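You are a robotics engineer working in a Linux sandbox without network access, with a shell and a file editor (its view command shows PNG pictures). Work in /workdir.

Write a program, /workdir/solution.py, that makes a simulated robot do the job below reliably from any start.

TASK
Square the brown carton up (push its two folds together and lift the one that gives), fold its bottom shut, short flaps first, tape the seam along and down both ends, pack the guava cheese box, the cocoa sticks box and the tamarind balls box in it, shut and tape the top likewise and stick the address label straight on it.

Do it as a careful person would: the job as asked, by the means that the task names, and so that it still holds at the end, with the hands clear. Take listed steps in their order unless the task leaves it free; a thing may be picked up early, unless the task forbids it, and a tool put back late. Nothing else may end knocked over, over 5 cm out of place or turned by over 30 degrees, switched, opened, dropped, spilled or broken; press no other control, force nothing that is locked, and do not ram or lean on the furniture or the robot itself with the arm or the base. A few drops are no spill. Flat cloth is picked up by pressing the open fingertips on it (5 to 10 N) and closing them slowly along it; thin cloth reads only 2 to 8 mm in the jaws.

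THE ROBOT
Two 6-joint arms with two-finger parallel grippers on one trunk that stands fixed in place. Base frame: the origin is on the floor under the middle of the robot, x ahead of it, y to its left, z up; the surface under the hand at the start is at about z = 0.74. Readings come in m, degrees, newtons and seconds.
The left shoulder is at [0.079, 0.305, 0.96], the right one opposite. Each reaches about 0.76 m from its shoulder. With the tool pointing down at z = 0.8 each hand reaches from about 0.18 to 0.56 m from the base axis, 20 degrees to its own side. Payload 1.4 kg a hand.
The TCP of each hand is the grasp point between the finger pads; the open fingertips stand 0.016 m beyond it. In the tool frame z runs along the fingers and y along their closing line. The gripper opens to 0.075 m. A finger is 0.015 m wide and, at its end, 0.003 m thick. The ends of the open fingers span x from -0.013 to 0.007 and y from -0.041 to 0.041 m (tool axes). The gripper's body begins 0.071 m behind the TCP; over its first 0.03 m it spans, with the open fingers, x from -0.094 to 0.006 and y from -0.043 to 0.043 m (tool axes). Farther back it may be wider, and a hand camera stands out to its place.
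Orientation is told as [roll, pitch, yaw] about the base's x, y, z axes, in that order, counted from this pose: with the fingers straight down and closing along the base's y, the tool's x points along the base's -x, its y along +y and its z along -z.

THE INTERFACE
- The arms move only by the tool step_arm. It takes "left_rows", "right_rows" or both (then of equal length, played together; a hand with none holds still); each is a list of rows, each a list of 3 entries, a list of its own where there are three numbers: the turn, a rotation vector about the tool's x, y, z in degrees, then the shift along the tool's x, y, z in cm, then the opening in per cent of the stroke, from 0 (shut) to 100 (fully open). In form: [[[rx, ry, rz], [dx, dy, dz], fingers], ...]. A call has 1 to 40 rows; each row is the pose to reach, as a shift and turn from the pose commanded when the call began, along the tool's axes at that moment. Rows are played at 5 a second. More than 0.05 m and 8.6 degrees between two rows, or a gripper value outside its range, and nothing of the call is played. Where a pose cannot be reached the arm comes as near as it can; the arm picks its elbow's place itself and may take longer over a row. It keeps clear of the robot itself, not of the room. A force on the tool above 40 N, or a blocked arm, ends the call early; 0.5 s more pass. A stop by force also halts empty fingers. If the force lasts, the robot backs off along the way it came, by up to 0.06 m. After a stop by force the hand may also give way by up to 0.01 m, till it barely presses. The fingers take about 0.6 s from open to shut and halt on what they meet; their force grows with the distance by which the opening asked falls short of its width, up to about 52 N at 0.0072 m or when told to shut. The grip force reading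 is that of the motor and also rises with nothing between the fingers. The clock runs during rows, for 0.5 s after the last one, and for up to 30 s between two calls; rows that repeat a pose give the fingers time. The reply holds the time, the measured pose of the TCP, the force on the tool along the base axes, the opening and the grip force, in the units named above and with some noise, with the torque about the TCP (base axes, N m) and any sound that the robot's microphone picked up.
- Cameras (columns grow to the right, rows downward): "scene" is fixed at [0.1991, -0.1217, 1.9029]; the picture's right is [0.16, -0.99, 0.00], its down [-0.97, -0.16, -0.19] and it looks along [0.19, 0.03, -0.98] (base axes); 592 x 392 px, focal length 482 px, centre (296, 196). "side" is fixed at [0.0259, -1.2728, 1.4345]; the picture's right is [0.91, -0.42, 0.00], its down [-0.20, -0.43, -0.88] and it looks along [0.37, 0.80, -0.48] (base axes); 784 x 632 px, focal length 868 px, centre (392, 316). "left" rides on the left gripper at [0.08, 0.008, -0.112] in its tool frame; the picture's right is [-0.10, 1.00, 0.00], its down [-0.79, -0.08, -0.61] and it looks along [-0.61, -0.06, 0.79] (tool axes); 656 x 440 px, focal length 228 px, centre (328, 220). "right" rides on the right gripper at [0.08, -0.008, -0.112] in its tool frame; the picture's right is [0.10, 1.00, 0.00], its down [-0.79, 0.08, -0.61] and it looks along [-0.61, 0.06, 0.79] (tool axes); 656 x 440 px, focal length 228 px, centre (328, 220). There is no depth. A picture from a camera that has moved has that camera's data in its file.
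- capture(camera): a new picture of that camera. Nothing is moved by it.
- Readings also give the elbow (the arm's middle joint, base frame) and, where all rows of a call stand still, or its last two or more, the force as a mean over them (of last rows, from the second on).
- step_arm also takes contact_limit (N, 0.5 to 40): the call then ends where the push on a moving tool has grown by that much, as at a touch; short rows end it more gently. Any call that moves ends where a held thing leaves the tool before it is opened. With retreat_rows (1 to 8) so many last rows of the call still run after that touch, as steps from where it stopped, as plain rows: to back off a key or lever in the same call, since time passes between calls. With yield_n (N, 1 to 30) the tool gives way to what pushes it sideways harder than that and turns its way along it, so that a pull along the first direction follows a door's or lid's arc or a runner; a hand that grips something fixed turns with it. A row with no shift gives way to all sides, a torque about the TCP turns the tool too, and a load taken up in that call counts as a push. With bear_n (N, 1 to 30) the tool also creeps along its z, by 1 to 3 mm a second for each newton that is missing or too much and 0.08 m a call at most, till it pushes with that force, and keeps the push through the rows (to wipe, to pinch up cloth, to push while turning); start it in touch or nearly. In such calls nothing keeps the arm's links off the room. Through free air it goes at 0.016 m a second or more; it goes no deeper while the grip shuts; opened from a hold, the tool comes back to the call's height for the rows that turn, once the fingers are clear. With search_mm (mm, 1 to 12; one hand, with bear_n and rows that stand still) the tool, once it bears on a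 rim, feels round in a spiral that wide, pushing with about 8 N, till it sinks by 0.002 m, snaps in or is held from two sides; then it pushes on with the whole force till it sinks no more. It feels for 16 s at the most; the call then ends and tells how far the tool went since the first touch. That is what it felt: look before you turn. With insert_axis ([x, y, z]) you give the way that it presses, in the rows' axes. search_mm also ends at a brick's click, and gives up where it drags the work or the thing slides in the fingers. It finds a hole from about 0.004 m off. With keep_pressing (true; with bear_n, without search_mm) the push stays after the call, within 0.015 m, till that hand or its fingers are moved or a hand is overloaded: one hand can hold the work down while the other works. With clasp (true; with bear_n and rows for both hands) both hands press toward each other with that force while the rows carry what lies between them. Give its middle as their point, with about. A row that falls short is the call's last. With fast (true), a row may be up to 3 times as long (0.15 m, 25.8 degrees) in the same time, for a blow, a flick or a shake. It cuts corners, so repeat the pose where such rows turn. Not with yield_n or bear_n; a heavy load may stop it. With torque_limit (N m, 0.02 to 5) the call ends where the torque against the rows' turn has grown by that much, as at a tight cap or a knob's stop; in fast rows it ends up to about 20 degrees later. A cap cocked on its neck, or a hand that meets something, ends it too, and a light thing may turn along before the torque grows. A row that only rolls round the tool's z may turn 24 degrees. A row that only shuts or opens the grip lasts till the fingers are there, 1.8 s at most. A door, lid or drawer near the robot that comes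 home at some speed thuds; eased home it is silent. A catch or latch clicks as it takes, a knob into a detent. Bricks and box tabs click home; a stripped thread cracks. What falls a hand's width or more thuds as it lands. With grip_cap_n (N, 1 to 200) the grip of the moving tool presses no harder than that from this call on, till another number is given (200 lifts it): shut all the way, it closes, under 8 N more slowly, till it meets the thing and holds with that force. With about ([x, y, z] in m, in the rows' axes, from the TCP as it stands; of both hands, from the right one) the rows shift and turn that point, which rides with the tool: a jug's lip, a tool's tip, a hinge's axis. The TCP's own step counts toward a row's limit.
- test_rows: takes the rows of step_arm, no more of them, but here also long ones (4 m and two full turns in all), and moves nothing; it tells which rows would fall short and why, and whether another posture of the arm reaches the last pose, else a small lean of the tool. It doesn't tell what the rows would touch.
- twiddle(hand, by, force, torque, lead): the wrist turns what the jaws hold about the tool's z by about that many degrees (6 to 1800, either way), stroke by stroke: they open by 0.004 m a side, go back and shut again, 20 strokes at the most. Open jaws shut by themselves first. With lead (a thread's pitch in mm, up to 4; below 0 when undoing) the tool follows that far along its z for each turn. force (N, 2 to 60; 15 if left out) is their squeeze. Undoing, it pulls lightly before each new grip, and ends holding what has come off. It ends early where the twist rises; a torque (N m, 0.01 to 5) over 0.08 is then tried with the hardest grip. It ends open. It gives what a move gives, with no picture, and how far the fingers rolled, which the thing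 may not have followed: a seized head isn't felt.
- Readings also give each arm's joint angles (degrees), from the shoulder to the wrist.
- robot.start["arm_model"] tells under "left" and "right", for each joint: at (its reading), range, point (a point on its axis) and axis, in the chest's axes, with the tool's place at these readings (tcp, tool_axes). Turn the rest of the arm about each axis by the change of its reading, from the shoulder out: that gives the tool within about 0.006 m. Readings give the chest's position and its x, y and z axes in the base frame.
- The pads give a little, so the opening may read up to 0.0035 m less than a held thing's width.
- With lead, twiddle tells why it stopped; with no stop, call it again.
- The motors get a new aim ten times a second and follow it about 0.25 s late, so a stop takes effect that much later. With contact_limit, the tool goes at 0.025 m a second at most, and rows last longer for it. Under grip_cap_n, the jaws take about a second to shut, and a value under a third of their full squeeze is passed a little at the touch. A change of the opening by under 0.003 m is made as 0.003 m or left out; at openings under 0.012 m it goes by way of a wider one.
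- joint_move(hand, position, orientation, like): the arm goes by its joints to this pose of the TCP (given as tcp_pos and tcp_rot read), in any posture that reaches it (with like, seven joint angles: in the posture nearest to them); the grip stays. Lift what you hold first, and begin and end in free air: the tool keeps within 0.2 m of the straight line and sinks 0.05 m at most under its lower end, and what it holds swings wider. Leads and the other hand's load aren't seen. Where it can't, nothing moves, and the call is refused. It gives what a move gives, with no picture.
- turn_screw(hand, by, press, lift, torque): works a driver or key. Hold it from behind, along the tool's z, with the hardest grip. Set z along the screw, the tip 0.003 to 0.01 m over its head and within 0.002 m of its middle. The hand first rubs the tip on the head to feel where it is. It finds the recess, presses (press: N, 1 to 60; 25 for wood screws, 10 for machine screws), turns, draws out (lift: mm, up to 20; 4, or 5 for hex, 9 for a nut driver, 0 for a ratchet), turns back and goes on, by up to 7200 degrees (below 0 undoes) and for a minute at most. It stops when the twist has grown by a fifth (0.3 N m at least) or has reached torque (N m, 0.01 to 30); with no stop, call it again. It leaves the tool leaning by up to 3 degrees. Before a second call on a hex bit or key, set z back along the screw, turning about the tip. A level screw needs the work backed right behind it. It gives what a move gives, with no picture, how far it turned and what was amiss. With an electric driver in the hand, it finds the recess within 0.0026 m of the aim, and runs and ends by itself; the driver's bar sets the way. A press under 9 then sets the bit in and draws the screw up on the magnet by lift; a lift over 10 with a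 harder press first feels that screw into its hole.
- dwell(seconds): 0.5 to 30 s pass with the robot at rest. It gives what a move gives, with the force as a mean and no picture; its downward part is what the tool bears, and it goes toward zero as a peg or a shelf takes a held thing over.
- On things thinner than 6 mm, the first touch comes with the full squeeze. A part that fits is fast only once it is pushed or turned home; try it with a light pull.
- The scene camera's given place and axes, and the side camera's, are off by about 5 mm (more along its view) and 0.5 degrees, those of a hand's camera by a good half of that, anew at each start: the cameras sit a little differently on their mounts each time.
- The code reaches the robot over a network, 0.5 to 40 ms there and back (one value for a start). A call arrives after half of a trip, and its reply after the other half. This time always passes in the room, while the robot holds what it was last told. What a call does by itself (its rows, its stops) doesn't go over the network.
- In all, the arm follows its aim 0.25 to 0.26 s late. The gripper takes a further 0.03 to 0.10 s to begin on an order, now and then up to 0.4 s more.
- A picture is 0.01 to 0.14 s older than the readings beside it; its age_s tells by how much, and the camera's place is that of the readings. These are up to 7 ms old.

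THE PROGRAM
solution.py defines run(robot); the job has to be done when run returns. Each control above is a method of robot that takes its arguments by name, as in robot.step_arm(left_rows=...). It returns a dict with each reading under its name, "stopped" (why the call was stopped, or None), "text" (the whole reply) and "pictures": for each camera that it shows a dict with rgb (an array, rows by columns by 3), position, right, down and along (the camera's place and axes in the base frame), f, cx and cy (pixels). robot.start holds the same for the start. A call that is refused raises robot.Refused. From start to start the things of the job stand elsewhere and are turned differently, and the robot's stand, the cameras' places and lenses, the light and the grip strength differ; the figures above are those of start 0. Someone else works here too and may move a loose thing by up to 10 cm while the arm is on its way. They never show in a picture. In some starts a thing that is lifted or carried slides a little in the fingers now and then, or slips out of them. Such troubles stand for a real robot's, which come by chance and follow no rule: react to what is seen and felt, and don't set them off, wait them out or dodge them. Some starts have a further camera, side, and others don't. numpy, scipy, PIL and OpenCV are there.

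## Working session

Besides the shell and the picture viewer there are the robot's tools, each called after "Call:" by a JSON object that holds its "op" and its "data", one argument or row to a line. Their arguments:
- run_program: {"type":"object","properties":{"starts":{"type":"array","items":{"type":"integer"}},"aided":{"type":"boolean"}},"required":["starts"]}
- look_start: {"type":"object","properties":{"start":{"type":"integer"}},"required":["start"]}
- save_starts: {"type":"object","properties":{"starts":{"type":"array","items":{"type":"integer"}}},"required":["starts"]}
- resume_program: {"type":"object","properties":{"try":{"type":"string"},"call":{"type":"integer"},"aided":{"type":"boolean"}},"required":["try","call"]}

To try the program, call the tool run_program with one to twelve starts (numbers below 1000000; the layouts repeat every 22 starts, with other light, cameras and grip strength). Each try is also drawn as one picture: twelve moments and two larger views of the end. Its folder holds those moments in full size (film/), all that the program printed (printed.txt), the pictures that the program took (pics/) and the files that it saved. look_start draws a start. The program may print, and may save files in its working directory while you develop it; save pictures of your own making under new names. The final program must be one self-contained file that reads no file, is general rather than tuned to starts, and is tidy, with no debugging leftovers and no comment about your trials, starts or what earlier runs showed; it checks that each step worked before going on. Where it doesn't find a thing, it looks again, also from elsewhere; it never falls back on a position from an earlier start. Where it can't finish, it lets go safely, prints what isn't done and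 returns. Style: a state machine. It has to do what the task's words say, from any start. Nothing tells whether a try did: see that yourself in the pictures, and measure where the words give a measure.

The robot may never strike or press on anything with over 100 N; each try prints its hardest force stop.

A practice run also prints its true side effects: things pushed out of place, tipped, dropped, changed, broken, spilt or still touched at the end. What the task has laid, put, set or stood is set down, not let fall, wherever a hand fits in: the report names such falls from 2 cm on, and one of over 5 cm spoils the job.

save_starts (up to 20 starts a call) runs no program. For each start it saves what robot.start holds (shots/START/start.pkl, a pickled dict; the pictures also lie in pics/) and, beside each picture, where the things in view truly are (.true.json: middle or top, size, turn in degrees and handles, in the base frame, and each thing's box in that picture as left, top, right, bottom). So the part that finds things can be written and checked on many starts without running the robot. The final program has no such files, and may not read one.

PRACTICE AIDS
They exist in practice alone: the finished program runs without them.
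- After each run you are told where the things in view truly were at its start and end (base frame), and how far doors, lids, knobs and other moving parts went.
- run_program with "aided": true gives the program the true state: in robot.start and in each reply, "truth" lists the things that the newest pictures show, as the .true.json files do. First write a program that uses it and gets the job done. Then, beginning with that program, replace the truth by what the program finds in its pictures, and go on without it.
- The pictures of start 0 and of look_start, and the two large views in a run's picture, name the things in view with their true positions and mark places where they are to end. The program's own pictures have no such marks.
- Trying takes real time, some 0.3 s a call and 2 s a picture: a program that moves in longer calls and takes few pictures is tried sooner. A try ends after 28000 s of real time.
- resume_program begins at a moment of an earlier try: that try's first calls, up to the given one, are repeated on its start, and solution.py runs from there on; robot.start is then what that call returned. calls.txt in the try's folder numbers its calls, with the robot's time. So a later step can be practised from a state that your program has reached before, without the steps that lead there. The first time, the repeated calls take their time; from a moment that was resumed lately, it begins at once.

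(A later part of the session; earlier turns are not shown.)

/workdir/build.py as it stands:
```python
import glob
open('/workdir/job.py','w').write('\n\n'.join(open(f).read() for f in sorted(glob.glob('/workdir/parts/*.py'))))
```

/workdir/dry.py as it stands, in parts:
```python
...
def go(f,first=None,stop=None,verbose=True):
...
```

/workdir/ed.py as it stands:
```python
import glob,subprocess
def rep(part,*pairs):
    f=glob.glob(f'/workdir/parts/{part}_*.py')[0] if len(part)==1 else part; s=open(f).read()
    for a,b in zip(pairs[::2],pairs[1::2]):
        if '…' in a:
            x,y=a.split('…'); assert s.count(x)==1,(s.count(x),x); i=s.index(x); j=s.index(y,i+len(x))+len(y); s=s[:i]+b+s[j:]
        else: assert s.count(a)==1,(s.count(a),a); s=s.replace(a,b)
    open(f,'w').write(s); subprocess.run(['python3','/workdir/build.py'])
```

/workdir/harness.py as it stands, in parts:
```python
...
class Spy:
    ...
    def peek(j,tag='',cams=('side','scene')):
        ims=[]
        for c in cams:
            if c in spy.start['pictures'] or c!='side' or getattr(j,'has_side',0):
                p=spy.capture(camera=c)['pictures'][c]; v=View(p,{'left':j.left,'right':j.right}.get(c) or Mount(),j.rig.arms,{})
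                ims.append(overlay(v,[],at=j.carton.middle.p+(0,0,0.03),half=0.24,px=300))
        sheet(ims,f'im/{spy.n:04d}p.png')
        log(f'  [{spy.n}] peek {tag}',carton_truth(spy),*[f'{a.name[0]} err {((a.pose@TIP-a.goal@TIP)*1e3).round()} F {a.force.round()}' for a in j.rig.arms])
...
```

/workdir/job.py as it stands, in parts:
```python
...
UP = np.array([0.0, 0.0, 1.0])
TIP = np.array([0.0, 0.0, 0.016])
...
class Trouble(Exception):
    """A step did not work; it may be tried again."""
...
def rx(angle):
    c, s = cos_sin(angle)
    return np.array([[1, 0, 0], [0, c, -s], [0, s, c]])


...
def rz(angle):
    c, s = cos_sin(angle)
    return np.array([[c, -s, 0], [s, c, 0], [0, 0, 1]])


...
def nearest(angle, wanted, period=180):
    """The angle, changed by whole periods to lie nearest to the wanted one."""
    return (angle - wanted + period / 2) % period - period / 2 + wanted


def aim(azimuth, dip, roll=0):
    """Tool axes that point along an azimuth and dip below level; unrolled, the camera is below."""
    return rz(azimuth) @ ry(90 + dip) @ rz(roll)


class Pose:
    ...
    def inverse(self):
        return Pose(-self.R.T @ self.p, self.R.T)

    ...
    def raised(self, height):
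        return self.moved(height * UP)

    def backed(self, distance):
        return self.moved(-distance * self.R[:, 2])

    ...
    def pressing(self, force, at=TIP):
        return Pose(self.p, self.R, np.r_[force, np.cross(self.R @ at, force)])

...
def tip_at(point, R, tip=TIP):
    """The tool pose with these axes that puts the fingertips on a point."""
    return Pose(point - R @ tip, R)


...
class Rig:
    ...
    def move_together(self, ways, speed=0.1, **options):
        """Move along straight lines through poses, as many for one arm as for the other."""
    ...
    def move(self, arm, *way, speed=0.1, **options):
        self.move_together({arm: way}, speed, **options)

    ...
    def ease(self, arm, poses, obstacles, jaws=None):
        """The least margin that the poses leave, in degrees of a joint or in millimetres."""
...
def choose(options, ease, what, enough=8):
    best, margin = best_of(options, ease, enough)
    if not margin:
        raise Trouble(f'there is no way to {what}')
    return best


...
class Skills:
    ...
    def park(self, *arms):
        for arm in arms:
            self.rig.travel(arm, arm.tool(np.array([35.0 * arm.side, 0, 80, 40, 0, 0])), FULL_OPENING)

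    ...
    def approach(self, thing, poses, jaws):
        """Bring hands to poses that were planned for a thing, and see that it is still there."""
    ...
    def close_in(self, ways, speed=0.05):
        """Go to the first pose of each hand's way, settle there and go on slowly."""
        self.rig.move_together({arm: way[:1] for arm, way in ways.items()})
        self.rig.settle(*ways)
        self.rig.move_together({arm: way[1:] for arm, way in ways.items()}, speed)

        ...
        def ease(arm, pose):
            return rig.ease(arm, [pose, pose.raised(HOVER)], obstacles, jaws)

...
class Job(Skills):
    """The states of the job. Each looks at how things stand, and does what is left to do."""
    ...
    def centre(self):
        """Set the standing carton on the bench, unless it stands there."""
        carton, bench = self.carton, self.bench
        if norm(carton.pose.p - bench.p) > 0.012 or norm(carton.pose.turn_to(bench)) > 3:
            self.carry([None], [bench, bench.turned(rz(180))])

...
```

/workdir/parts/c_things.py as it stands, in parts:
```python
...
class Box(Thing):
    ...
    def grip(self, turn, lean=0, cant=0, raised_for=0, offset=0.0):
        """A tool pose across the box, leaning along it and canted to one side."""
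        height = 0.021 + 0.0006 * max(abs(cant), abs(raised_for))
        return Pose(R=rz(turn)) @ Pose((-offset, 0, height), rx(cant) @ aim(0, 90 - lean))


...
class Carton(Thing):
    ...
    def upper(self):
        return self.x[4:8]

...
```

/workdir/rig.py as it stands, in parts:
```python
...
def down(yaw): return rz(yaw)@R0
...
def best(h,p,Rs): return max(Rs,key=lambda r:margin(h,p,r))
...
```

```bash
cd /workdir && ./G; ./M 080_0:p
```

```text
== runs/080_start0
[172] t=263 stand it on its top
  [176] brown  0.93 [ 0.395 -0.104] -92.5 | mid [ 0.396 -0.107  0.814] yaw -93.0 wall 89.5 botLFRB 0 0 -0 0 top 0 0 0 0
  [184] brown  0.71 [ 0.412 -0.107] -97.9 | mid [ 0.414 -0.109  0.814] yaw -98.0 wall 87.8 botLFRB 0 0 -0 0 top 0 0 0 0
      shape 0.88 [ 0.412 -0.106] -98 88 1 -3 -4 2 1 -3 -3 1
   again: the carton has been pushed into reach
[184] t=284 stand it on its top
  [189] brown  0.95 [ 0.412 -0.105] -97.7 | mid [ 0.414 -0.109  0.814] yaw -98.0 wall 87.8 botLFRB 0 0 -0 0 top 0 0 0 0
  [195] peek carry:1597/3 mid [ 0.407 -0.102  0.908] yaw -102.0 wall 92.5 botLFRB 0 0 -0 1 top 0 nan 0 0 l err [-0.  0. -4.] F [-4.  4. -3.] r err [1. 0. 1.] F [-2.  0. -1.]
  [197] peek carry:1597/6 mid [ 0.415 -0.122  0.917] yaw -100.0 wall 91.3 botLFRB 0 0 -0 0 top 0 nan 0 0 l err [ 1.  0. -2.] F [-1.  2. -1.] r err [1. 0. 1.] F [-2.  1. -0.]
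  [199] peek carry:1597/9 mid [ 0.423 -0.141  0.881] yaw -94.0 wall 89.1 botLFRB 0 0 -0 -1 top 0 nan 0 0 l err [ 2. -0. -3.] F [-11.   7.  -4.] r err [1. 0. 1.] F [-2.  1. -1.]
  [201] peek carry:1599/1 mid [ 0.42  -0.141  0.864] yaw -94.0 wall 88.3 botLFRB 0 0 -0 3 top 0 nan 0 0 l err [ 3. -2.  0.] F [ 8. -5.  5.] r err [0. 0. 1.] F [-1.  2. -0.]
  [204] peek carry:1601/1 mid [ 0.42  -0.142  0.861] yaw -94.0 wall 88.2 botLFRB 0 0 -0 1 top 0 nan nan 0 l err [ 3. -2. -6.] F [-0. -2. -2.] r err [0. 0. 1.] F [-0.  1. -1.]
  [210] brown  0.72 [ 0.417 -0.139] -93.5 | mid [ 0.42  -0.142  0.862] yaw -94.0 wall 88.2 botLFRB 0 0 -0 1 top 0 1 0 0
      shape 0.86 [ 0.416 -0.14 ] -94 88 1 1 -1 2 1 1 -2 0
[210] t=320 look
  [215] brown  0.85 [ 0.416 -0.141] -93.8 | mid [ 0.42  -0.142  0.862] yaw -94.0 wall 88.2 botLFRB 0 0 -0 1 top 0 1 0 0
      shape 0.87 [ 0.416 -0.142] -94 89 0 1 -0 2 -0 2 -2 -0
[215] t=324 end
```

View /workdir/tmp/a.png

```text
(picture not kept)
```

```bash
cd /workdir; cat tmp/exp_long.py; ls runs | head -60 | tr '\n' ' '; ls runs/040_start0 runs/080_start0/st 2>/dev/null
```

```text
from rig import *
def run(robot):
    g=Rig(robot,('039_start2',85))
    M=Pose([0.378,-0.1415,0.912],rz(-80))
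    L=lambda a:poke(M,1,a,0.052,0,aim(-35,np.interp(a,[0,80],[45,33]),20)); R=lambda a:poke(M,3,a,np.interp(a,[0,50],[0.056,0.052]),0,aim(np.interp(a,[0,60],[75,88]),np.interp(a,[0,60],[50,63]),55))
    def arc(a,b,v=0.03): w=np.linspace(a,b,7); g.go(left=[L(a) for a in w],right=[R(a) for a in w],v=v)
    up=lambda P:Pose([*P.p[:2],1.012],P.R)
    g.go(left=swing('left',g.cmd['left'],up(L(-35)))+[L(-35)],right=swing('right',g.cmd['right'],up(R(-35)))+[R(-35)],gl=0,gr=0); a0=-35; g.snap('scene'); g.box()
    for top,back in((15,None),(45,None),(90,None),(112,10)):
        arc(a0,top); g.snap('side'); g.box(top); log('   ',g.qerr('left').round(1),g.qerr('right').round(1),g.force); a0=top
        if back: arc(top,back,0.06); g.box('back'); a0=back
    g.go(left=g.cmd['left'].moved([-0.03,0.2,0.05]),right=g.cmd['right'].moved([0,-0.12,0.03])); g.snap('scene'); g.box()
003_start0 004_start11 005_start9 006_start17 007_start9 008_start9 009_start16 010_start16 011_start16 012_start16 013_start16 014_start21 015_start4 016_start4 017_start4 018_start4 019_start21 020_start21 021_start2 022_start2 023_start2 024_start2 025_start2 026_start2 027_start2 028_start2 029_start2 030_start16 031_start16 032_start16 033_start16 034_start2 035_start2 036_start2 037_start2 038_start2 039_start2 040_start2 041_start2 042_start2 043_start2 044_start2 045_start2 046_start2 047_start2 048_start2 049_start2 050_start2 051_start2 052_start2 053_start2 054_start2 055_start2 056_start2 057_start2 058_start2 059_start15 059_start3 059_start5 061_start0 runs/080_start0/st:
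172.pkl
184.pkl
210.pkl
215.pkl
```

```bash
cd /workdir && cat > tmp/e.py <<'E'
import sys; sys.path.insert(0,'/workdir')
from ed import rep
rep('h','''    def look_over(self):''','''    # -------------------------------------------------------------------------- the flaps

    def fold_flaps(self):
        """Fold the short flaps in, and the long ones over them till they hold them down."""
        rig, carton, right = self.rig, self.carton, self.right
        self.centre()
        self.fold_short_flaps()
        hold = self.pinch_flap(carton.BACK, 82)
        self.swing_flap(carton.BACK, hold, 40)
        rig.move(right, right.goal.raised(0.02), right.goal.raised(0.1))
        self.park(right)
        self.crease(carton.BACK, hold, 82)
        self.crease(carton.FRONT, self.pinch_flap(carton.FRONT, 82), 82)
        self.look_over()

    def fold_short_flaps(self):
        """Push both short flaps in at once, and lay the right hand's slanted edge across both."""
        rig, carton, left, right = self.rig, self.carton, self.left, self.right

        def push(arm, angle):
            flap = carton.flap(1 - arm.side, angle)
            axes = carton.pose.R @ (aim(10, 36) if arm is left else aim(180, 54, 180))
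            pose = tip_at(flap @ (-0.006, -0.02 * arm.side * arm.side * -1, 0.052), axes)
            return pose.pressing(np.interp(angle, (0, 10, 100), (0, 1, 4.5)) * flap.R[:, 0])

        self.approach(carton, {arm: push(arm, -35) for arm in rig.arms}, 0)
        self.close_in({arm: [push(arm, angle) for angle in (-15, *np.linspace(0, 96 + 4 * arm.side, 10))] for arm in rig.arms}, 0.04)
        across = tip_at(carton.rim @ (-0.052, -0.02, 0.001), right.goal.R)
        rig.move(right, across.pressing(-4 * UP, SLANT), speed=0.05)
        rig.move_together({left: [push(left, 70)], right: [across.pressing(-8 * UP, (TIP + SLANT) / 2)]}, 0.04)
        rig.move(left, left.goal.backed(0.07))
        carton.upper[::2] = 88

    def pinch_flap(self, k, angle):
        """Take a long flap by its left end so that it can be swung to an angle; gives the hold."""
        rig, carton, arm = self.rig, self.carton, self.left
        obstacles, side = self.world.obstacles(but=[carton]), k - 2
        holds = [tip_at((0, -0.08 * side, 0.048), rx(180 + side * (90 - dip)) @ rz(90 * side)) for dip in (15, 22, 29)]
        hold = choose(holds, lambda hold: rig.ease(arm, [carton.flap(k, a) @ hold for a in np.linspace(carton.upper[k], angle, 5)],
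                                                   obstacles, FLAP_JAWS), 'take a flap')
        self.approach(carton, {arm: (carton.flap(k, carton.upper[k]) @ hold).backed(0.05)}, FLAP_JAWS)
        pose = carton.flap(k, carton.upper[k]) @ hold
        self.close_in({arm: [pose.backed(0.038), pose]})
        rig.grip(arm, 0)
        if arm.opening < 0.001:
            raise Trouble('the left hand missed the flap')
        return hold

    def swing_flap(self, k, hold, angle, effort=1):
        """Swing a pinched flap, and bear down on the carton so that it stays where it is."""
        carton, way = self.carton, []
        for a in np.linspace(carton.upper[k], angle, 8)[1:]:
            pose = carton.flap(k, a) @ hold
            force = effort * np.interp(a, (0, 10, 90), (0, 1.5, 6.5))
            way.append(pose.pressing(-force * UP, pose.inverse() @ carton.rim @ (-0.06, 0, 0)))
        self.rig.move(self.left, *way, speed=0.05)
        carton.upper[k] = angle

    def crease(self, k, hold, angle):
        """Swing a pinched flap to an angle, ease it back to where it rests and let go."""
        self.swing_flap(k, hold, angle)
        self.swing_flap(k, hold, 0.5 * angle, 0)
        self.rig.grip(self.left, 0.022)
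        self.rig.move(self.left, self.left.goal.backed(0.05))

    def look_over(self):''','-0.02 * arm.side * arm.side * -1','0.02',"BENCH_YAW = -94\n","BENCH_YAW = -94\nSLANT = np.array([-0.094, 0, -0.05])\nFLAP_JAWS = 0.04\n",
"          ('look'","          ('fold the bottom shut', Job.fold_flaps),\n          ('look'")
E
python3 tmp/e.py && python3 dry.py runs/080_start0/st/210.pkl 'fold the bottom shut'; STEP="fold_short_flaps:1 swing_flap:7 fold_flaps:2" ./R 080_start0 210 'fold the bottom shut' look
```

```text
10
0.42,-0.13,-94
0.40,-0.10,-94
69s
  fold the bottom shut: cpu 1 sim 69
  look: cpu 0 sim 0
/workdir/runs/080_start0/st/210.pkl
```

Call:
{"op": "resume_program", "data": {
  "try": "080_start0",
  "call": 210,
  "aided": true
}}

```text
start 0: the program ran to its end; ended at 354 s after 26 calls; force stops 0; side effects: parcel is still touched; picture: runs/081_start0/film.png
truly, at the start (base frame, m): brown carton middle [0.417, -0.239, 0.742], turned -63.0 degrees; guava cheese box middle [0.467, -0.025, 0.756], turned -93.0 degrees; brown carton inside top [0.377, -0.259, 0.813], turned -63.0 degrees; cocoa sticks box middle [0.634, -0.162, 0.758], turned -8.0 degrees; tamarind balls box middle [0.324, -0.055, 0.759], turned 12.0 degrees; address label middle [0.603, 0.012, 0.815], turned -104.0 degrees; brown carton left bottom flap middle [0.327, -0.245, 0.748], turned to 0.0 degrees (shut 90.0, open 0.0); brown carton front bottom flap middle [0.34, -0.278, 0.742], turned to 0.0 degrees (shut 90.0, open 0.0); brown carton left wall middle [0.401, -0.207, 0.748], turned to 2.0 degrees (shut 90.0, open 0.0); brown carton back bottom flap middle [0.405, -0.403, 0.751], turned to 0.0 degrees (shut 90.0, open 0.0); brown carton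 right bottom flap middle [0.424, -0.432, 0.744], turned to -0.0 degrees (shut 90.0, open 0.0); brown carton back wall middle [0.481, -0.363, 0.751], turned to 178.0 degrees (shut 90.0, open 0.0); brown carton left top flap middle [0.474, -0.17, 0.748], turned to 0.0 degrees (shut 90.0, open 0.0); brown carton front top flap middle [0.493, -0.199, 0.742], turned to 0.0 degrees (shut 90.0, open 0.0); brown carton back top flap middle [0.558, -0.323, 0.751], turned to 0.0 degrees (shut 90.0, open 0.0); brown carton right top flap middle [0.571, -0.356, 0.744], turned to -0.0 degrees (shut 90.0, open 0.0)
truly, at the end (base frame, m): brown carton middle [0.382, -0.064, 0.863], turned -57.0 degrees; guava cheese box middle [0.513, 0.13, 0.756], turned -90.0 degrees; brown carton inside top [0.443, -0.025, 0.906], turned -57.0 degrees; cocoa sticks box middle [0.635, -0.161, 0.758], turned -9.0 degrees; tamarind balls box middle [0.333, 0.127, 0.759], turned -91.0 degrees; address label middle [0.603, 0.012, 0.815], turned -104.0 degrees; brown carton front bottom flap middle [0.383, -0.063, 0.949], turned to 0.5 degrees (shut 90.0, open 0.0); brown carton back bottom flap middle [0.517, -0.109, 0.948], turned to 1.1 degrees (shut 90.0, open 0.0); brown carton left bottom flap middle [0.394, 0.003, 0.945], turned to 1.1 degrees (shut 90.0, open 0.0); brown carton back wall middle [0.517, -0.11, 0.861], turned to 142.9 degrees (shut 90.0, open 0.0); brown carton left wall middle [0.393, 0.003, 0.862], turned to 37.1 degrees (shut 90.0, open 0.0); brown carton right bottom flap middle [0.507, -0.176, 0.945], turned to 0.5 degrees (shut 90.0, open 0.0); brown carton right wall middle [0.506, -0.177, 0.862], turned to 37.1 degrees (shut 90.0, open 0.0); brown carton front top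 flap middle [0.381, -0.065, 0.776], turned to -0.2 degrees (shut 90.0, open 0.0); brown carton left top flap middle [0.392, 0.002, 0.78], turned to 0.1 degrees (shut 90.0, open 0.0); brown carton back top flap middle [0.516, -0.11, 0.775], turned to -0.0 degrees (shut 90.0, open 0.0)
truly, parts that move: brown carton left bottom flap turns from 90 (shut) to 0 (open) degrees: 0 at the start, 0 to 2.5 on the way, 1.1 at the end; brown carton front bottom flap turns from 90 (shut) to 0 (open) degrees: 0 at the start, -1.1 to 0.5 on the way, 0.5 at the end; brown carton left wall turns from 90 (shut) to 0 (open) degrees: 2 at the start, 2 to 92.5 on the way, 37.1 at the end; brown carton back bottom flap turns from 90 (shut) to 0 (open) degrees: 0 at the start, -1.6 to 3.1 on the way, 1.1 at the end; brown carton right bottom flap turns from 90 (shut) to 0 (open) degrees: -0 at the start, -0 to 1.5 on the way, 0.5 at the end; brown carton back wall turns from 90 (shut) to 0 (open) degrees: 178 at the start, 87.5 to 178 on the way, 142.9 at the end; brown carton left top flap turns from 90 (shut) to 0 (open) degrees: 0 at the start, 0 to 0.1 on the way, 0.1 at the end; brown carton front top flap turns from 90 (shut) to 0 (open) degrees: 0 at the start, -1.1 to 1.1 on the way, -0.2 at the end
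```

```bash
cd /workdir && ./G; ./M 081_0:p
```

```text
== runs/081_start0
[210] t=320 fold the bottom shut
  [217] brown  0.87 [ 0.418 -0.139] -93.6 | mid [ 0.42  -0.142  0.861] yaw -94.0 wall 88.2 botLFRB 0 0 -0 1 top 0 nan 0 0
  [222] peek fold_short_flaps:1682/1 mid [ 0.433 -0.11   0.862] yaw -57.0 wall 8.4 botLFRB 2 -1 1 -1 top 0 -1 nan -1 l err [ -4.  10. -11.] F [1. 2. 3.] r err [-1. -5. -6.] F [ 2. -2.  1.]
  [224] peek fold_short_flaps:1683/1 mid [ 0.435 -0.108  0.862] yaw -55.0 wall 12.3 botLFRB 1 -0 0 0 top 0 -1 nan -1 l err [ -3.   6. -13.] F [-3.  2. -4.] r err [ -4.  -6. -11.] F [-4. -0. 
  [226] peek fold_short_flaps:1684/1 mid [ 0.446 -0.086  0.864] yaw -52.0 wall 29.4 botLFRB 1 0 0 0 top 0 -0 nan -0 l err [ 3.  1. -3.] F [ 2. -0.  0.] r err [ -5.  -7. -12.] F [ 4. -0. -0.]
  [230] brown  0.03 [ 0.432 -0.143] -91.1 | mid [ 0.45  -0.077  0.861] yaw -56.0 wall 42.1 botLFRB 1 0 0 1 top 0 -0 0 nan
   TROUBLE: the left hand missed the flap ['fold_flaps:1661', 'pinch_flap:1699']
  [236] peek trouble mid [ 0.449 -0.087  0.862] yaw -57.0 wall 37.1 botLFRB 1 0 0 1 top 0 -0 nan -0 l err [ 1.  1. -0.] F [-4.  2.  0.] r err [ -5.  -7. -12.] F [ 2. -0. -1.]
[236] t=354 end
```

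View /workdir/tmp/a.png

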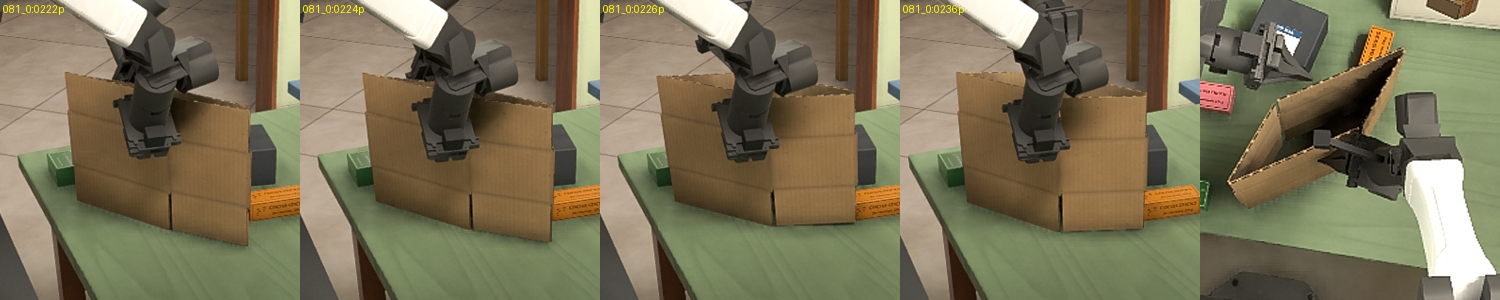

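```bash
cd /workdir && cat > exp.py <<'E'
from dev import *
def run(j,log,save):
    rig,c,L,R=j.rig,j.carton,j.left,j.right
    def push(arm, angle):
        flap = c.flap(1 - arm.side, angle)
        axes = c.pose.R @ (aim(10, 36) if arm is L else aim(180, 54, 180))
        return tip_at(flap @ (-0.006, 0, 0.052), axes).pressing(np.interp(angle, (0, 10, 100), (0, 2, 4.5)) * flap.R[:, 0])
    j.approach(c, {arm: push(arm, -35) for arm in rig.arms}, 0)
    T=rig.robot.truth
    for k in ('left bottom flap','front bottom flap','left wall'): log(T[k])
    j.close_in({a:[push(a,-15),push(a,-5)] for a in rig.arms})
    for an in (0,5,10,15,22,30,45,60,80,98):
        rig.move_together({a:[push(a,an)] for a in rig.arms},0.03); j.peek(str(an),['scene'])
        if abs(T['left wall']['now']-90)>12: break
E
sed -i 's/cut -c1-${W:-190}/sed -E "s\/ +\/ \/g; s\/\\[ \/[\/g; s\/([0-9])\\.([] ])\/\\1\\2\/g" $d\/log.txt | cut -c1-${W:-200}/; s/-${W:-200} $d\/log.txt/-${W:-200}/' G; cat G; EXP=1 ./R 080_start0 210
```

```text
#!/bin/bash
# logs of the last run(s)
r=$(ls runs | tail -1 | cut -d_ -f1); for d in runs/${1:-$r}_*; do echo "== $d"; sed -E "s/ +/ /g; s/\[ /[/g; s/([0-9])\.([] ])/\1\2/g" $d/log.txt | cut -c1-${W:-200} | grep -v "${X:-zzzz}" | tail -${N:-60}; done
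/workdir/runs/080_start0/st/210.pkl
```

Call:
{"op": "resume_program", "data": {
  "try": "080_start0",
  "call": 210,
  "aided": true
}}

```text
start 0: the program ran to its end; ended at 347 s after 30 calls; force stops 0; side effects: parcel left bottom is still touched; parcel right bottom is still touched; picture: runs/082_start0/film.png
truly, at the start (base frame, m): brown carton middle [0.417, -0.239, 0.742], turned -63.0 degrees; guava cheese box middle [0.467, -0.025, 0.756], turned -93.0 degrees; brown carton inside top [0.377, -0.259, 0.813], turned -63.0 degrees; cocoa sticks box middle [0.634, -0.162, 0.758], turned -8.0 degrees; tamarind balls box middle [0.324, -0.055, 0.759], turned 12.0 degrees; address label middle [0.603, 0.012, 0.815], turned -104.0 degrees; brown carton left bottom flap middle [0.327, -0.245, 0.748], turned to 0.0 degrees (shut 90.0, open 0.0); brown carton front bottom flap middle [0.34, -0.278, 0.742], turned to 0.0 degrees (shut 90.0, open 0.0); brown carton left wall middle [0.401, -0.207, 0.748], turned to 2.0 degrees (shut 90.0, open 0.0); brown carton back bottom flap middle [0.405, -0.403, 0.751], turned to 0.0 degrees (shut 90.0, open 0.0); brown carton right bottom flap middle [0.424, -0.432, 0.744], turned to -0.0 degrees (shut 90.0, open 0.0); brown carton back wall middle [0.481, -0.363, 0.751], turned to 178.0 degrees (shut 90.0, open 0.0); brown carton left top flap middle [0.474, -0.17, 0.748], turned to 0.0 degrees (shut 90.0, open 0.0); brown carton front top flap middle [0.493, -0.199, 0.742], turned to 0.0 degrees (shut 90.0, open 0.0); brown carton back top flap middle [0.558, -0.323, 0.751], turned to 0.0 degrees (shut 90.0, open 0.0); brown carton right top flap middle [0.571, -0.356, 0.744], turned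 to -0.0 degrees (shut 90.0, open 0.0)
truly, at the end (base frame, m): brown carton middle [0.348, -0.135, 0.861], turned -94.0 degrees; guava cheese box middle [0.513, 0.13, 0.756], turned -90.0 degrees; brown carton inside top [0.42, -0.14, 0.906], turned -94.0 degrees; cocoa sticks box middle [0.634, -0.162, 0.758], turned -8.0 degrees; tamarind balls box middle [0.333, 0.127, 0.759], turned -91.0 degrees; address label middle [0.603, 0.012, 0.815], turned -104.0 degrees; brown carton left bottom flap middle [0.423, -0.07, 0.901], turned to 101.1 degrees (shut 90.0, open 0.0); brown carton right bottom flap middle [0.416, -0.214, 0.903], turned to 98.2 degrees (shut 90.0, open 0.0); brown carton left wall middle [0.427, -0.035, 0.861], turned to 88.2 degrees (shut 90.0, open 0.0); brown carton right wall middle [0.413, -0.249, 0.861], turned to 88.2 degrees (shut 90.0, open 0.0); brown carton back bottom flap middle [0.49, -0.149, 0.948], turned to 1.2 degrees (shut 90.0, open 0.0); brown carton front bottom flap middle [0.348, -0.135, 0.948], turned to 0.0 degrees (shut 90.0, open 0.0); brown carton back wall middle [0.491, -0.149, 0.861], turned to 91.8 degrees (shut 90.0, open 0.0); brown carton left top flap middle [0.427, -0.035, 0.779], turned to 0.1 degrees (shut 90.0, open 0.0); brown carton right top flap middle [0.413, -0.249, 0.779], turned to 0.0 degrees (shut 90.0, open 0.0); brown carton front top flap middle [0.349, -0.135, 0.775], turned to 1.1 degrees (shut 90.0, open 0.0)
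truly, parts that move: brown carton left bottom flap turns from 90 (shut) to 0 (open) degrees: 0 at the start, 0 to 101.1 on the way, 101.1 at the end; brown carton front bottom flap turns from 90 (shut) to 0 (open) degrees: 0 at the start, 0 to 0 on the way, 0 at the end; brown carton left wall turns from 90 (shut) to 0 (open) degrees: 2 at the start, 2 to 88.2 on the way, 88.2 at the end; brown carton back bottom flap turns from 90 (shut) to 0 (open) degrees: 0 at the start, 0 to 1.2 on the way, 1.2 at the end; brown carton right bottom flap turns from 90 (shut) to 0 (open) degrees: -0 at the start, -0 to 98.2 on the way, 98.2 at the end; brown carton back wall turns from 90 (shut) to 0 (open) degrees: 178 at the start, 91.8 to 178 on the way, 91.8 at the end; brown carton left top flap turns from 90 (shut) to 0 (open) degrees: 0 at the start, 0 to 0.1 on the way, 0.1 at the end; brown carton front top flap turns from 90 (shut) to 0 (open) degrees: 0 at the start, 0 to 1.1 on the way, 1.1 at the end
```

```bash
cd /workdir && W=420 ./G
```

```text
== runs/082_start0
 [217] brown 0.90 [0.417 -0.139] -93.8 | mid [0.42 -0.142 0.862] yaw -94.0 wall 88.2 botLFRB 0 0 -0 1 top 0 1 0 0
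{'name': 'brown carton left bottom flap', 'centre': [0.427, -0.035, 0.944], 'handles': [[0.449, -0.037, 0.971]], 'moves': 'turns', 'axis': [1.0, -0.1, 0.0], 'pivot': [0.427, -0.035, 0.908], 'now': 0.0, 'shut_open': [90.0, 0.0]}
{'name': 'brown carton front bottom flap', 'centre': [0.348, -0.135, 0.948], 'handles': [[0.35, -0.101, 0.975]], 'moves': 'turns', 'axis': [0.06, 1.0, 0.0], 'pivot': [0.348, -0.135, 0.912], 'now': 0.0, 'shut_open': [90.0, 0.0]}
{'name': 'brown carton left wall', 'centre': [0.427, -0.035, 0.861], 'moves': 'turns', 'axis': [0.0, 0.0, 1.0], 'pivot': [0.496, -0.044, 0.861], 'now': 88.2, 'shut_open': [90.0, 0.0]}
 [222] peek 0 mid [0.42 -0.142 0.862] yaw -94.0 wall 88.2 botLFRB 0 0 -0 1 top 0 1 0 0 l err [-0 1 -0] F [-5 4 -1] r err [-0 -1 -1] F [3 -3 -0]
 [224] peek 5 mid [0.42 -0.142 0.862] yaw -94.0 wall 88.2 botLFRB 3 0 4 1 top 0 1 0 0 l err [-1 1 -0] F [-2 3 -0] r err [1 -1 -1] F [-4 0 -1]
 [226] peek 10 mid [0.42 -0.142 0.862] yaw -94.0 wall 88.2 botLFRB 7 0 7 1 top 0 1 0 0 l err [-1 1 -2] F [-4 6 -0] r err [1 -1 -1] F [-2 -1 0]
 [228] peek 15 mid [0.42 -0.142 0.862] yaw -94.0 wall 88.2 botLFRB 10 0 11 1 top 0 1 0 0 l err [-1 2 -2] F [-3 6 0] r err [1 -2 -1] F [5 -5 1]
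 [230] peek 22 mid [0.42 -0.142 0.862] yaw -94.0 wall 88.2 botLFRB 15 0 17 1 top 0 1 0 0 l err [-0 3 -2] F [0 4 2] r err [1 -3 -2] F [4 -8 0]
 [232] peek 30 mid [0.42 -0.142 0.862] yaw -94.0 wall 88.2 botLFRB 22 0 24 1 top 0 1 0 0 l err [-0 4 -3] F [-2 5 1] r err [1 -2 -2] F [5 -6 2]
 [234] peek 45 mid [0.42 -0.142 0.862] yaw -94.0 wall 88.2 botLFRB 35 0 38 1 top 0 1 0 0 l err [0 4 -3] F [-2 6 2] r err [2 -3 -1] F [1 -5 2]
 [236] peek 60 mid [0.42 -0.142 0.861] yaw -94.0 wall 88.2 botLFRB 53 0 52 1 top 0 1 0 nan l err [0 4 -2] F [-0 5 5] r err [2 -2 -1] F [3 -4 4]
 [238] peek 80 mid [0.42 -0.142 0.861] yaw -94.0 wall 88.2 botLFRB 79 0 74 1 top 0 1 0 nan l err [0 3 -2] F [-1 3 7] r err [2 -1 1] F [-0 -3 5]
 [240] peek 98 mid [0.42 -0.142 0.861] yaw -94.0 wall 88.2 botLFRB 101 0 98 1 top 0 1 0 nan l err [-1 3 -2] F [1 -0 5] r err [2 -2 -1] F [-1 -1 6]
```

```bash
cd /workdir && cat > tmp/e.py <<'E'
import sys; sys.path.insert(0,'/workdir')
from ed import rep
rep('h','(-0.006, 0.02, 0.052)','(-0.006, 0, 0.052)','(0, 1, 4.5)','(0, 2, 4.5)','(-0.052, -0.02, 0.001)','(-0.052, -0.021, 0.001)',
'''        self.close_in({arm: [push(arm, angle) for angle in (-15, *np.linspace(0, 96 + 4 * arm.side, 10))] for arm in rig.arms}, 0.04)
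''','''        self.close_in({arm: [push(arm, angle) for angle in (-15, 0, 10, 24)] for arm in rig.arms}, 0.015)
        rig.move_together({arm: [push(arm, angle) for angle in np.linspace(32, 96 + 4 * arm.side, 8)] for arm in rig.arms}, 0.04)
''')
rep('e','best, to_beat = before, 0\n','best, to_beat = before, 0.4\n','''        thing.x = best
        thing.x[2] = nearest(best[2], before[2], thing.period)
        thing.on_table |= to_beat > 0
        return to_beat > 0
''','''        thing.x = best
        thing.x[2] = nearest(best[2], before[2], thing.period)
        thing.on_table |= best is not before
        return best is not before
''')
E
python3 tmp/e.py; STEP="fold_short_flaps:8 swing_flap:7 fold_flaps:2" ./R 080_start0 210 'fold the bottom shut' look
```

```text
/workdir/runs/080_start0/st/210.pkl
```

Call:
{"op": "resume_program", "data": {
  "try": "080_start0",
  "call": 210,
  "aided": true
}}

```text
start 0: the program ran to its end; ended at 385 s after 35 calls; force stops 0; side effects: none; picture: runs/083_start0/film.png
truly, at the start (base frame, m): brown carton middle [0.417, -0.239, 0.742], turned -63.0 degrees; guava cheese box middle [0.467, -0.025, 0.756], turned -93.0 degrees; brown carton inside top [0.377, -0.259, 0.813], turned -63.0 degrees; cocoa sticks box middle [0.634, -0.162, 0.758], turned -8.0 degrees; tamarind balls box middle [0.324, -0.055, 0.759], turned 12.0 degrees; address label middle [0.603, 0.012, 0.815], turned -104.0 degrees; brown carton left bottom flap middle [0.327, -0.245, 0.748], turned to 0.0 degrees (shut 90.0, open 0.0); brown carton front bottom flap middle [0.34, -0.278, 0.742], turned to 0.0 degrees (shut 90.0, open 0.0); brown carton left wall middle [0.401, -0.207, 0.748], turned to 2.0 degrees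 (shut 90.0, open 0.0); brown carton back bottom flap middle [0.405, -0.403, 0.751], turned to 0.0 degrees (shut 90.0, open 0.0); brown carton right bottom flap middle [0.424, -0.432, 0.744], turned to -0.0 degrees (shut 90.0, open 0.0); brown carton back wall middle [0.481, -0.363, 0.751], turned to 178.0 degrees (shut 90.0, open 0.0); brown carton left top flap middle [0.474, -0.17, 0.748], turned to 0.0 degrees (shut 90.0, open 0.0); brown carton front top flap middle [0.493, -0.199, 0.742], turned to 0.0 degrees (shut 90.0, open 0.0); brown carton back top flap middle [0.558, -0.323, 0.751], turned to 0.0 degrees (shut 90.0, open 0.0); brown carton right top flap middle [0.571, -0.356, 0.744], turned to -0.0 degrees (shut 90.0, open 0.0)
truly, at the end (base frame, m): brown carton middle [0.327, -0.084, 0.861], turned -106.0 degrees; guava cheese box middle [0.513, 0.13, 0.756], turned -90.0 degrees; brown carton inside top [0.397, -0.104, 0.906], turned -106.0 degrees; cocoa sticks box middle [0.634, -0.162, 0.758], turned -8.0 degrees; tamarind balls box middle [0.333, 0.127, 0.759], turned -91.0 degrees; address label middle [0.603, 0.012, 0.815], turned -104.0 degrees; red tape gun middle [0.486, -0.578, 0.769], turned 32.0 degrees; brown carton right bottom flap middle [0.376, -0.183, 0.928], turned to 56.3 degrees (shut 90.0, open 0.0)
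truly, parts that move: brown carton left bottom flap turns from 90 (shut) to 0 (open) degrees: 0 at the start, 0 to 105.5 on the way, 55.1 at the end; brown carton front bottom flap turns from 90 (shut) to 0 (open) degrees: 0 at the start, -3 to 0 on the way, -1.4 at the end; brown carton left wall turns from 90 (shut) to 0 (open) degrees: 2 at the start, 2 to 92.6 on the way, 86.4 at the end; brown carton back bottom flap turns from 90 (shut) to 0 (open) degrees: 0 at the start, -4.6 to 1.2 on the way, -1.1 at the end; brown carton right bottom flap turns from 90 (shut) to 0 (open) degrees: -0 at the start, -0 to 96.1 on the way, 56.3 at the end; brown carton back wall turns from 90 (shut) to 0 (open) degrees: 178 at the start, 87.4 to 178 on the way, 93.6 at the end; brown carton left top flap turns from 90 (shut) to 0 (open) degrees: 0 at the start, 0 to 0.1 on the way, 0.1 at the end; brown carton front top flap turns from 90 (shut) to 0 (open) degrees: 0 at the start, 0 to 3.3 on the way, 1.2 at the end
```

```bash
cd /workdir && ./G; ./M 083_0:p
```

```text
== runs/083_start0
[210] t=320 fold the bottom shut
 [217] brown 0.90 [0.418 -0.139] -93.8 | mid [0.42 -0.142 0.862] yaw -94.0 wall 88.2 botLFRB 0 0 -0 1 top 0 1 0 0
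 [222] peek fold_short_flaps:1681/8 mid [0.42 -0.142 0.862] yaw -94.0 wall 88.2 botLFRB 106 0 92 1 top 0 1 0 0 l err [-1 4 -4] F [0 -1 6] r err [2 -2 -1] F [-2 0 5]
 [224] peek fold_short_flaps:1683/1 mid [0.41 -0.038 0.862] yaw -99.0 wall 88.0 botLFRB 55 0 92 1 top 0 1 0 -0 l err [-4 11 -14] F [1 1 2] r err [0 -2 -2] F [4 -3 3]
 [226] peek fold_short_flaps:1684/1 mid [0.41 -0.038 0.862] yaw -99.0 wall 88.3 botLFRB 55 0 94 1 top 0 1 0 -0 l err [-4 6 -11] F [0 -0 0] r err [1 -1 -3] F [-1 1 4]
 [228] peek fold_short_flaps:1685/1 mid [0.41 -0.037 0.862] yaw -99.0 wall 88.3 botLFRB 55 0 94 1 top 0 1 0 -0 l err [1 -0 -3] F [2 -2 -1] r err [1 -1 -3] F [-1 1 4]
 [232] brown LOST 0.11 [0.418 -0.139] -93.8 | mid [0.427 -0.042 0.862] yaw -110.0 wall 92.6 botLFRB 55 0 95 -5 top nan 1 0 0
 [243] brown LOST 0.06 [0.418 -0.139] -93.8 | mid None yaw None wall nan botLFRB nan nan nan nan top nan nan nan nan
 TROUBLE: the brown carton is not to be seen ['fold_flaps:1661', 'pinch_flap:1695', 'approach:1157', 'find:1148']
 [245] peek trouble mid None yaw -106.0 wall nan botLFRB nan nan 56 nan top nan nan nan nan l err [0 0 -1] F [2 1 -0] r err [0 2 -0] F [1 -1 2]
[245] t=383 end
```

View /workdir/tmp/a.png

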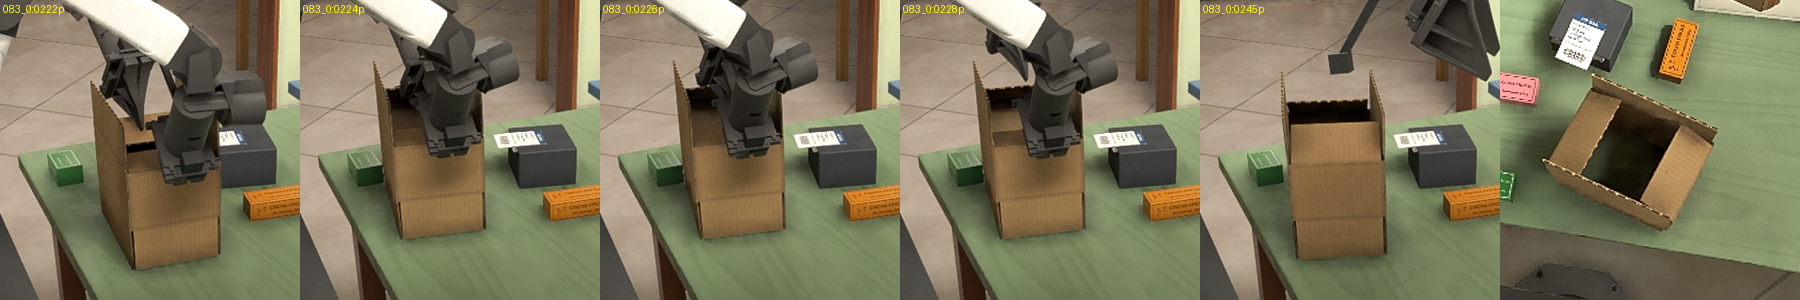

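```bash
cd /workdir && cat > tmp/e.py <<'E'
import sys; sys.path.insert(0,'/workdir')
from ed import rep
rep('h','np.linspace(32, 96 + 4 * arm.side, 8)','np.linspace(32, 80 + 10 * arm.side, 8)',
'''        rig.move(right, across.pressing(-4 * UP, SLANT), speed=0.05)
''','''        rig.move(right, right.goal.raised(0.04), across.raised(0.06), across.raised(0.04), across.pressing(-4 * UP, SLANT), speed=0.07)
''')
E
python3 tmp/e.py; python3 dry.py runs/080_start0/st/210.pkl 'fold the bottom shut' | tail -3
```

```text
72s
  fold the bottom shut: cpu 2 sim 72
  look: cpu 0 sim 0
```

Call:
{"op": "resume_program", "data": {
  "try": "080_start0",
  "call": 210,
  "aided": true
}}

```text
start 0: the program ran to its end; ended at 477 s after 100 calls; force stops 0; side effects: none; picture: runs/084_start0/film.png
truly, at the start (base frame, m): brown carton middle [0.417, -0.239, 0.742], turned -63.0 degrees; guava cheese box middle [0.467, -0.025, 0.756], turned -93.0 degrees; brown carton inside top [0.377, -0.259, 0.813], turned -63.0 degrees; cocoa sticks box middle [0.634, -0.162, 0.758], turned -8.0 degrees; tamarind balls box middle [0.324, -0.055, 0.759], turned 12.0 degrees; address label middle [0.603, 0.012, 0.815], turned -104.0 degrees; brown carton left bottom flap middle [0.327, -0.245, 0.748], turned to 0.0 degrees (shut 90.0, open 0.0); brown carton front bottom flap middle [0.34, -0.278, 0.742], turned to 0.0 degrees (shut 90.0, open 0.0); brown carton left wall middle [0.401, -0.207, 0.748], turned to 2.0 degrees (shut 90.0, open 0.0); brown carton back bottom flap middle [0.405, -0.403, 0.751], turned to 0.0 degrees (shut 90.0, open 0.0); brown carton right bottom flap middle [0.424, -0.432, 0.744], turned to -0.0 degrees (shut 90.0, open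 0.0); brown carton back wall middle [0.481, -0.363, 0.751], turned to 178.0 degrees (shut 90.0, open 0.0); brown carton left top flap middle [0.474, -0.17, 0.748], turned to 0.0 degrees (shut 90.0, open 0.0); brown carton front top flap middle [0.493, -0.199, 0.742], turned to 0.0 degrees (shut 90.0, open 0.0); brown carton back top flap middle [0.558, -0.323, 0.751], turned to 0.0 degrees (shut 90.0, open 0.0); brown carton right top flap middle [0.571, -0.356, 0.744], turned to -0.0 degrees (shut 90.0, open 0.0)
truly, at the end (base frame, m): brown carton middle [0.351, -0.132, 0.861], turned -94.0 degrees; guava cheese box middle [0.513, 0.13, 0.756], turned -90.0 degrees; brown carton inside top [0.423, -0.137, 0.906], turned -94.0 degrees; cocoa sticks box middle [0.634, -0.162, 0.758], turned -8.0 degrees; tamarind balls box middle [0.333, 0.127, 0.759], turned -91.0 degrees; address label middle [0.603, 0.012, 0.815], turned -104.0 degrees; brown carton left bottom flap middle [0.428, -0.066, 0.911], turned to 85.1 degrees (shut 90.0, open 0.0); brown carton left wall middle [0.431, -0.031, 0.861], turned to 89.7 degrees (shut 90.0, open 0.0); brown carton back bottom flap middle [0.472, -0.141, 0.94], turned to 38.1 degrees (shut 90.0, open 0.0); brown carton front bottom flap middle [0.352, -0.132, 0.948], turned to 0.9 degrees (shut 90.0, open 0.0); brown carton back wall middle [0.494, -0.143, 0.861], turned to 90.3 degrees (shut 90.0, open 0.0); brown carton right bottom flap middle [0.417, -0.208, 0.911], turned to 85.7 degrees (shut 90.0, open 0.0); brown carton back top flap middle [0.493, -0.143, 0.775], turned to 1.3 degrees (shut 90.0, open 0.0); label feeder middle [0.64, 0.003, 0.777], turned -104.0 degrees; brown carton front top flap middle [0.351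, -0.132, 0.775], turned to 0.3 degrees (shut 90.0, open 0.0); brown carton right wall middle [0.415, -0.244, 0.861], turned to 89.7 degrees (shut 90.0, open 0.0)
truly, parts that move: brown carton left bottom flap turns from 90 (shut) to 0 (open) degrees: 0 at the start, 0 to 95 on the way, 85.1 at the end; brown carton front bottom flap turns from 90 (shut) to 0 (open) degrees: 0 at the start, -1.9 to 0.9 on the way, 0.9 at the end; brown carton left wall turns from 90 (shut) to 0 (open) degrees: 2 at the start, 2 to 89.9 on the way, 89.7 at the end; brown carton back bottom flap turns from 90 (shut) to 0 (open) degrees: 0 at the start, 0 to 82.1 on the way, 38.1 at the end; brown carton right bottom flap turns from 90 (shut) to 0 (open) degrees: -0 at the start, -0 to 89.1 on the way, 85.7 at the end; brown carton back wall turns from 90 (shut) to 0 (open) degrees: 178 at the start, 90.1 to 178 on the way, 90.3 at the end; brown carton left top flap turns from 90 (shut) to 0 (open) degrees: 0 at the start, 0 to 0.1 on the way, 0.1 at the end; brown carton front top flap turns from 90 (shut) to 0 (open) degrees: 0 at the start, 0 to 1.4 on the way, 0.3 at the end
```

```bash
cd /workdir && ./G; ./M 084_0:p
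```

```text
== runs/084_start0
[210] t=320 fold the bottom shut
 [217] brown 0.90 [0.417 -0.139] -93.7 | mid [0.42 -0.142 0.862] yaw -94.0 wall 88.2 botLFRB 0 0 -0 1 top 0 1 0 0
 [222] peek fold_short_flaps:1681/8 mid [0.42 -0.142 0.862] yaw -94.0 wall 88.2 botLFRB 94 0 61 1 top 0 1 0 0 l err [-1 2 -4] F [-2 2 3] r err [2 -2 0] F [-1 -3 6]
 [224] peek fold_short_flaps:1683/4 mid [0.421 -0.126 0.862] yaw -94.0 wall 87.3 botLFRB 95 0 75 1 top 0 1 0 0 l err [-2 3 -6] F [-0 1 4] r err [2 4 5] F [-1 0 7]
 [226] peek fold_short_flaps:1684/1 mid [0.421 -0.126 0.862] yaw -94.0 wall 87.3 botLFRB 86 0 81 1 top 0 1 0 0 l err [-5 3 -12] F [-0 0 -3] r err [3 1 -0] F [1 3 9]
 [228] peek fold_short_flaps:1685/1 mid [0.421 -0.126 0.862] yaw -94.0 wall 87.3 botLFRB 86 0 81 1 top 0 1 0 0 l err [1 -1 -4] F [3 -1 -1] r err [3 1 -1] F [1 2 7]
 [232] brown 0.80 [0.419 -0.121] -93.8 | mid [0.421 -0.126 0.862] yaw -94.0 wall 87.3 botLFRB 86 0 81 1 top 0 1 nan 0
 again: the brown carton has moved
[232] t=352 fold the bottom shut
 [238] brown LOST 0.01 [0.419 -0.121] -93.8 | mid [0.426 -0.204 0.891] yaw -98.0 wall 87.2 botLFRB 55 0 57 1 top 0 1 0 0
 [249] brown 0.57 [0.39 -0.165] -75.0 | mid None yaw None wall nan botLFRB nan nan nan nan top nan nan nan nan
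 again: the brown carton has moved
[249] t=391 fold the bottom shut
 [253] brown 0.73 [0.391 -0.126] -85.9 | mid [0.393 -0.129 0.862] yaw -87.0 wall 86.6 botLFRB 54 0 43 1 top 0 1 0 1
 again: the brown carton has moved
[253] t=400 fold the bottom shut
 [256] brown 0.58 [0.39 -0.126] -86.2 | mid [0.393 -0.129 0.862] yaw -87.0 wall 86.6 botLFRB 54 0 43 1 top nan 1 0 1
 [270] brown 0.81 [0.415 -0.132] -93.9 | mid [0.418 -0.132 0.862] yaw -94.0 wall 87.4 botLFRB 54 1 43 1 top 0 1 0 1
 shape 0.81 [0.415 -0.131] -94 88 88 1 88 2 1 1 -0 3
 [277] brown 0.77 [0.416 -0.129] -93.8 | mid [0.418 -0.132 0.862] yaw -94.0 wall 87.4 botLFRB 54 1 43 1 top 0 1 0 1
 [282] peek fold_short_flaps:1681/8 mid [0.418 -0.132 0.862] yaw -94.0 wall 87.3 botLFRB 94 1 62 1 top 0 1 0 1 l err [-3 3 -4] F [0 1 5] r err [-0 -0 1] F [5 -2 2]
 [284] peek fold_short_flaps:1683/4 mid [0.418 -0.132 0.862] yaw -94.0 wall 87.3 botLFRB 95 1 80 1 top 0 1 0 1 l err [-4 3 -4] F [0 1 4] r err [-0 1 3] F [-5 0 3]
 [286] peek fold_short_flaps:1684/1 mid [0.418 -0.132 0.862] yaw -94.0 wall 87.3 botLFRB 90 1 83 1 top 0 1 0 1 l err [-4 5 -12] F [2 -2 -2] r err [1 0 -0] F [0 1 6]
 [288] peek fold_short_flaps:1685/1 mid [0.418 -0.132 0.862] yaw -94.0 wall 87.3 botLFRB 90 1 84 1 top 0 1 0 1 l err [1 1 -3] F [6 -3 2] r err [1 0 -0] F [2 1 6]
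 [292] brown 0.84 [0.417 -0.127] -94.2 | mid [0.419 -0.132 0.862] yaw -94.0 wall 87.3 botLFRB 90 1 84 1 top 0 1 nan 1
 [298] peek swing_flap:1710/7 mid [0.418 -0.135 0.862] yaw -95.0 wall 89.9 botLFRB 94 1 86 39 top 0 1 nan 1 l err [-1 -2 0] F [2 3 8] r err [1 -3 -4] F [1 1 5]
 [300] peek fold_flaps:1663/2 mid [0.418 -0.135 0.862] yaw -95.0 wall 89.9 botLFRB 85 1 86 39 top 0 1 nan 1 l err [-2 -2 0] F [3 1 5] r err [1 -1 0] F [0 0 -3]
 [304] peek swing_flap:1710/7 mid [0.421 -0.136 0.862] yaw -95.0 wall 89.9 botLFRB 89 1 89 82 top 0 0 nan 3 l err [-0 -3 -1] F [-1 0 9] r err [1 1 -3] F [1 1 -2]
 [306] peek swing_flap:1710/7 mid [0.423 -0.138 0.862] yaw -94.0 wall 89.7 botLFRB 86 1 86 41 top 0 0 nan 1 l err [2 -2 -0] F [-4 1 1] r err [1 1 -3] F [0 0 -1]
 TROUBLE: there is no way to take a flap ['fold_flaps:1666', 'pinch_flap:1693', 'choose:1097']
 [310] peek trouble mid [0.423 -0.138 0.862] yaw -94.0 wall 89.7 botLFRB 85 1 86 38 top 0 0 nan 1 l err [4 -0 -1] F [5 -3 -1] r err [1 1 -3] F [1 -1 -0]
[310] t=477 end
```

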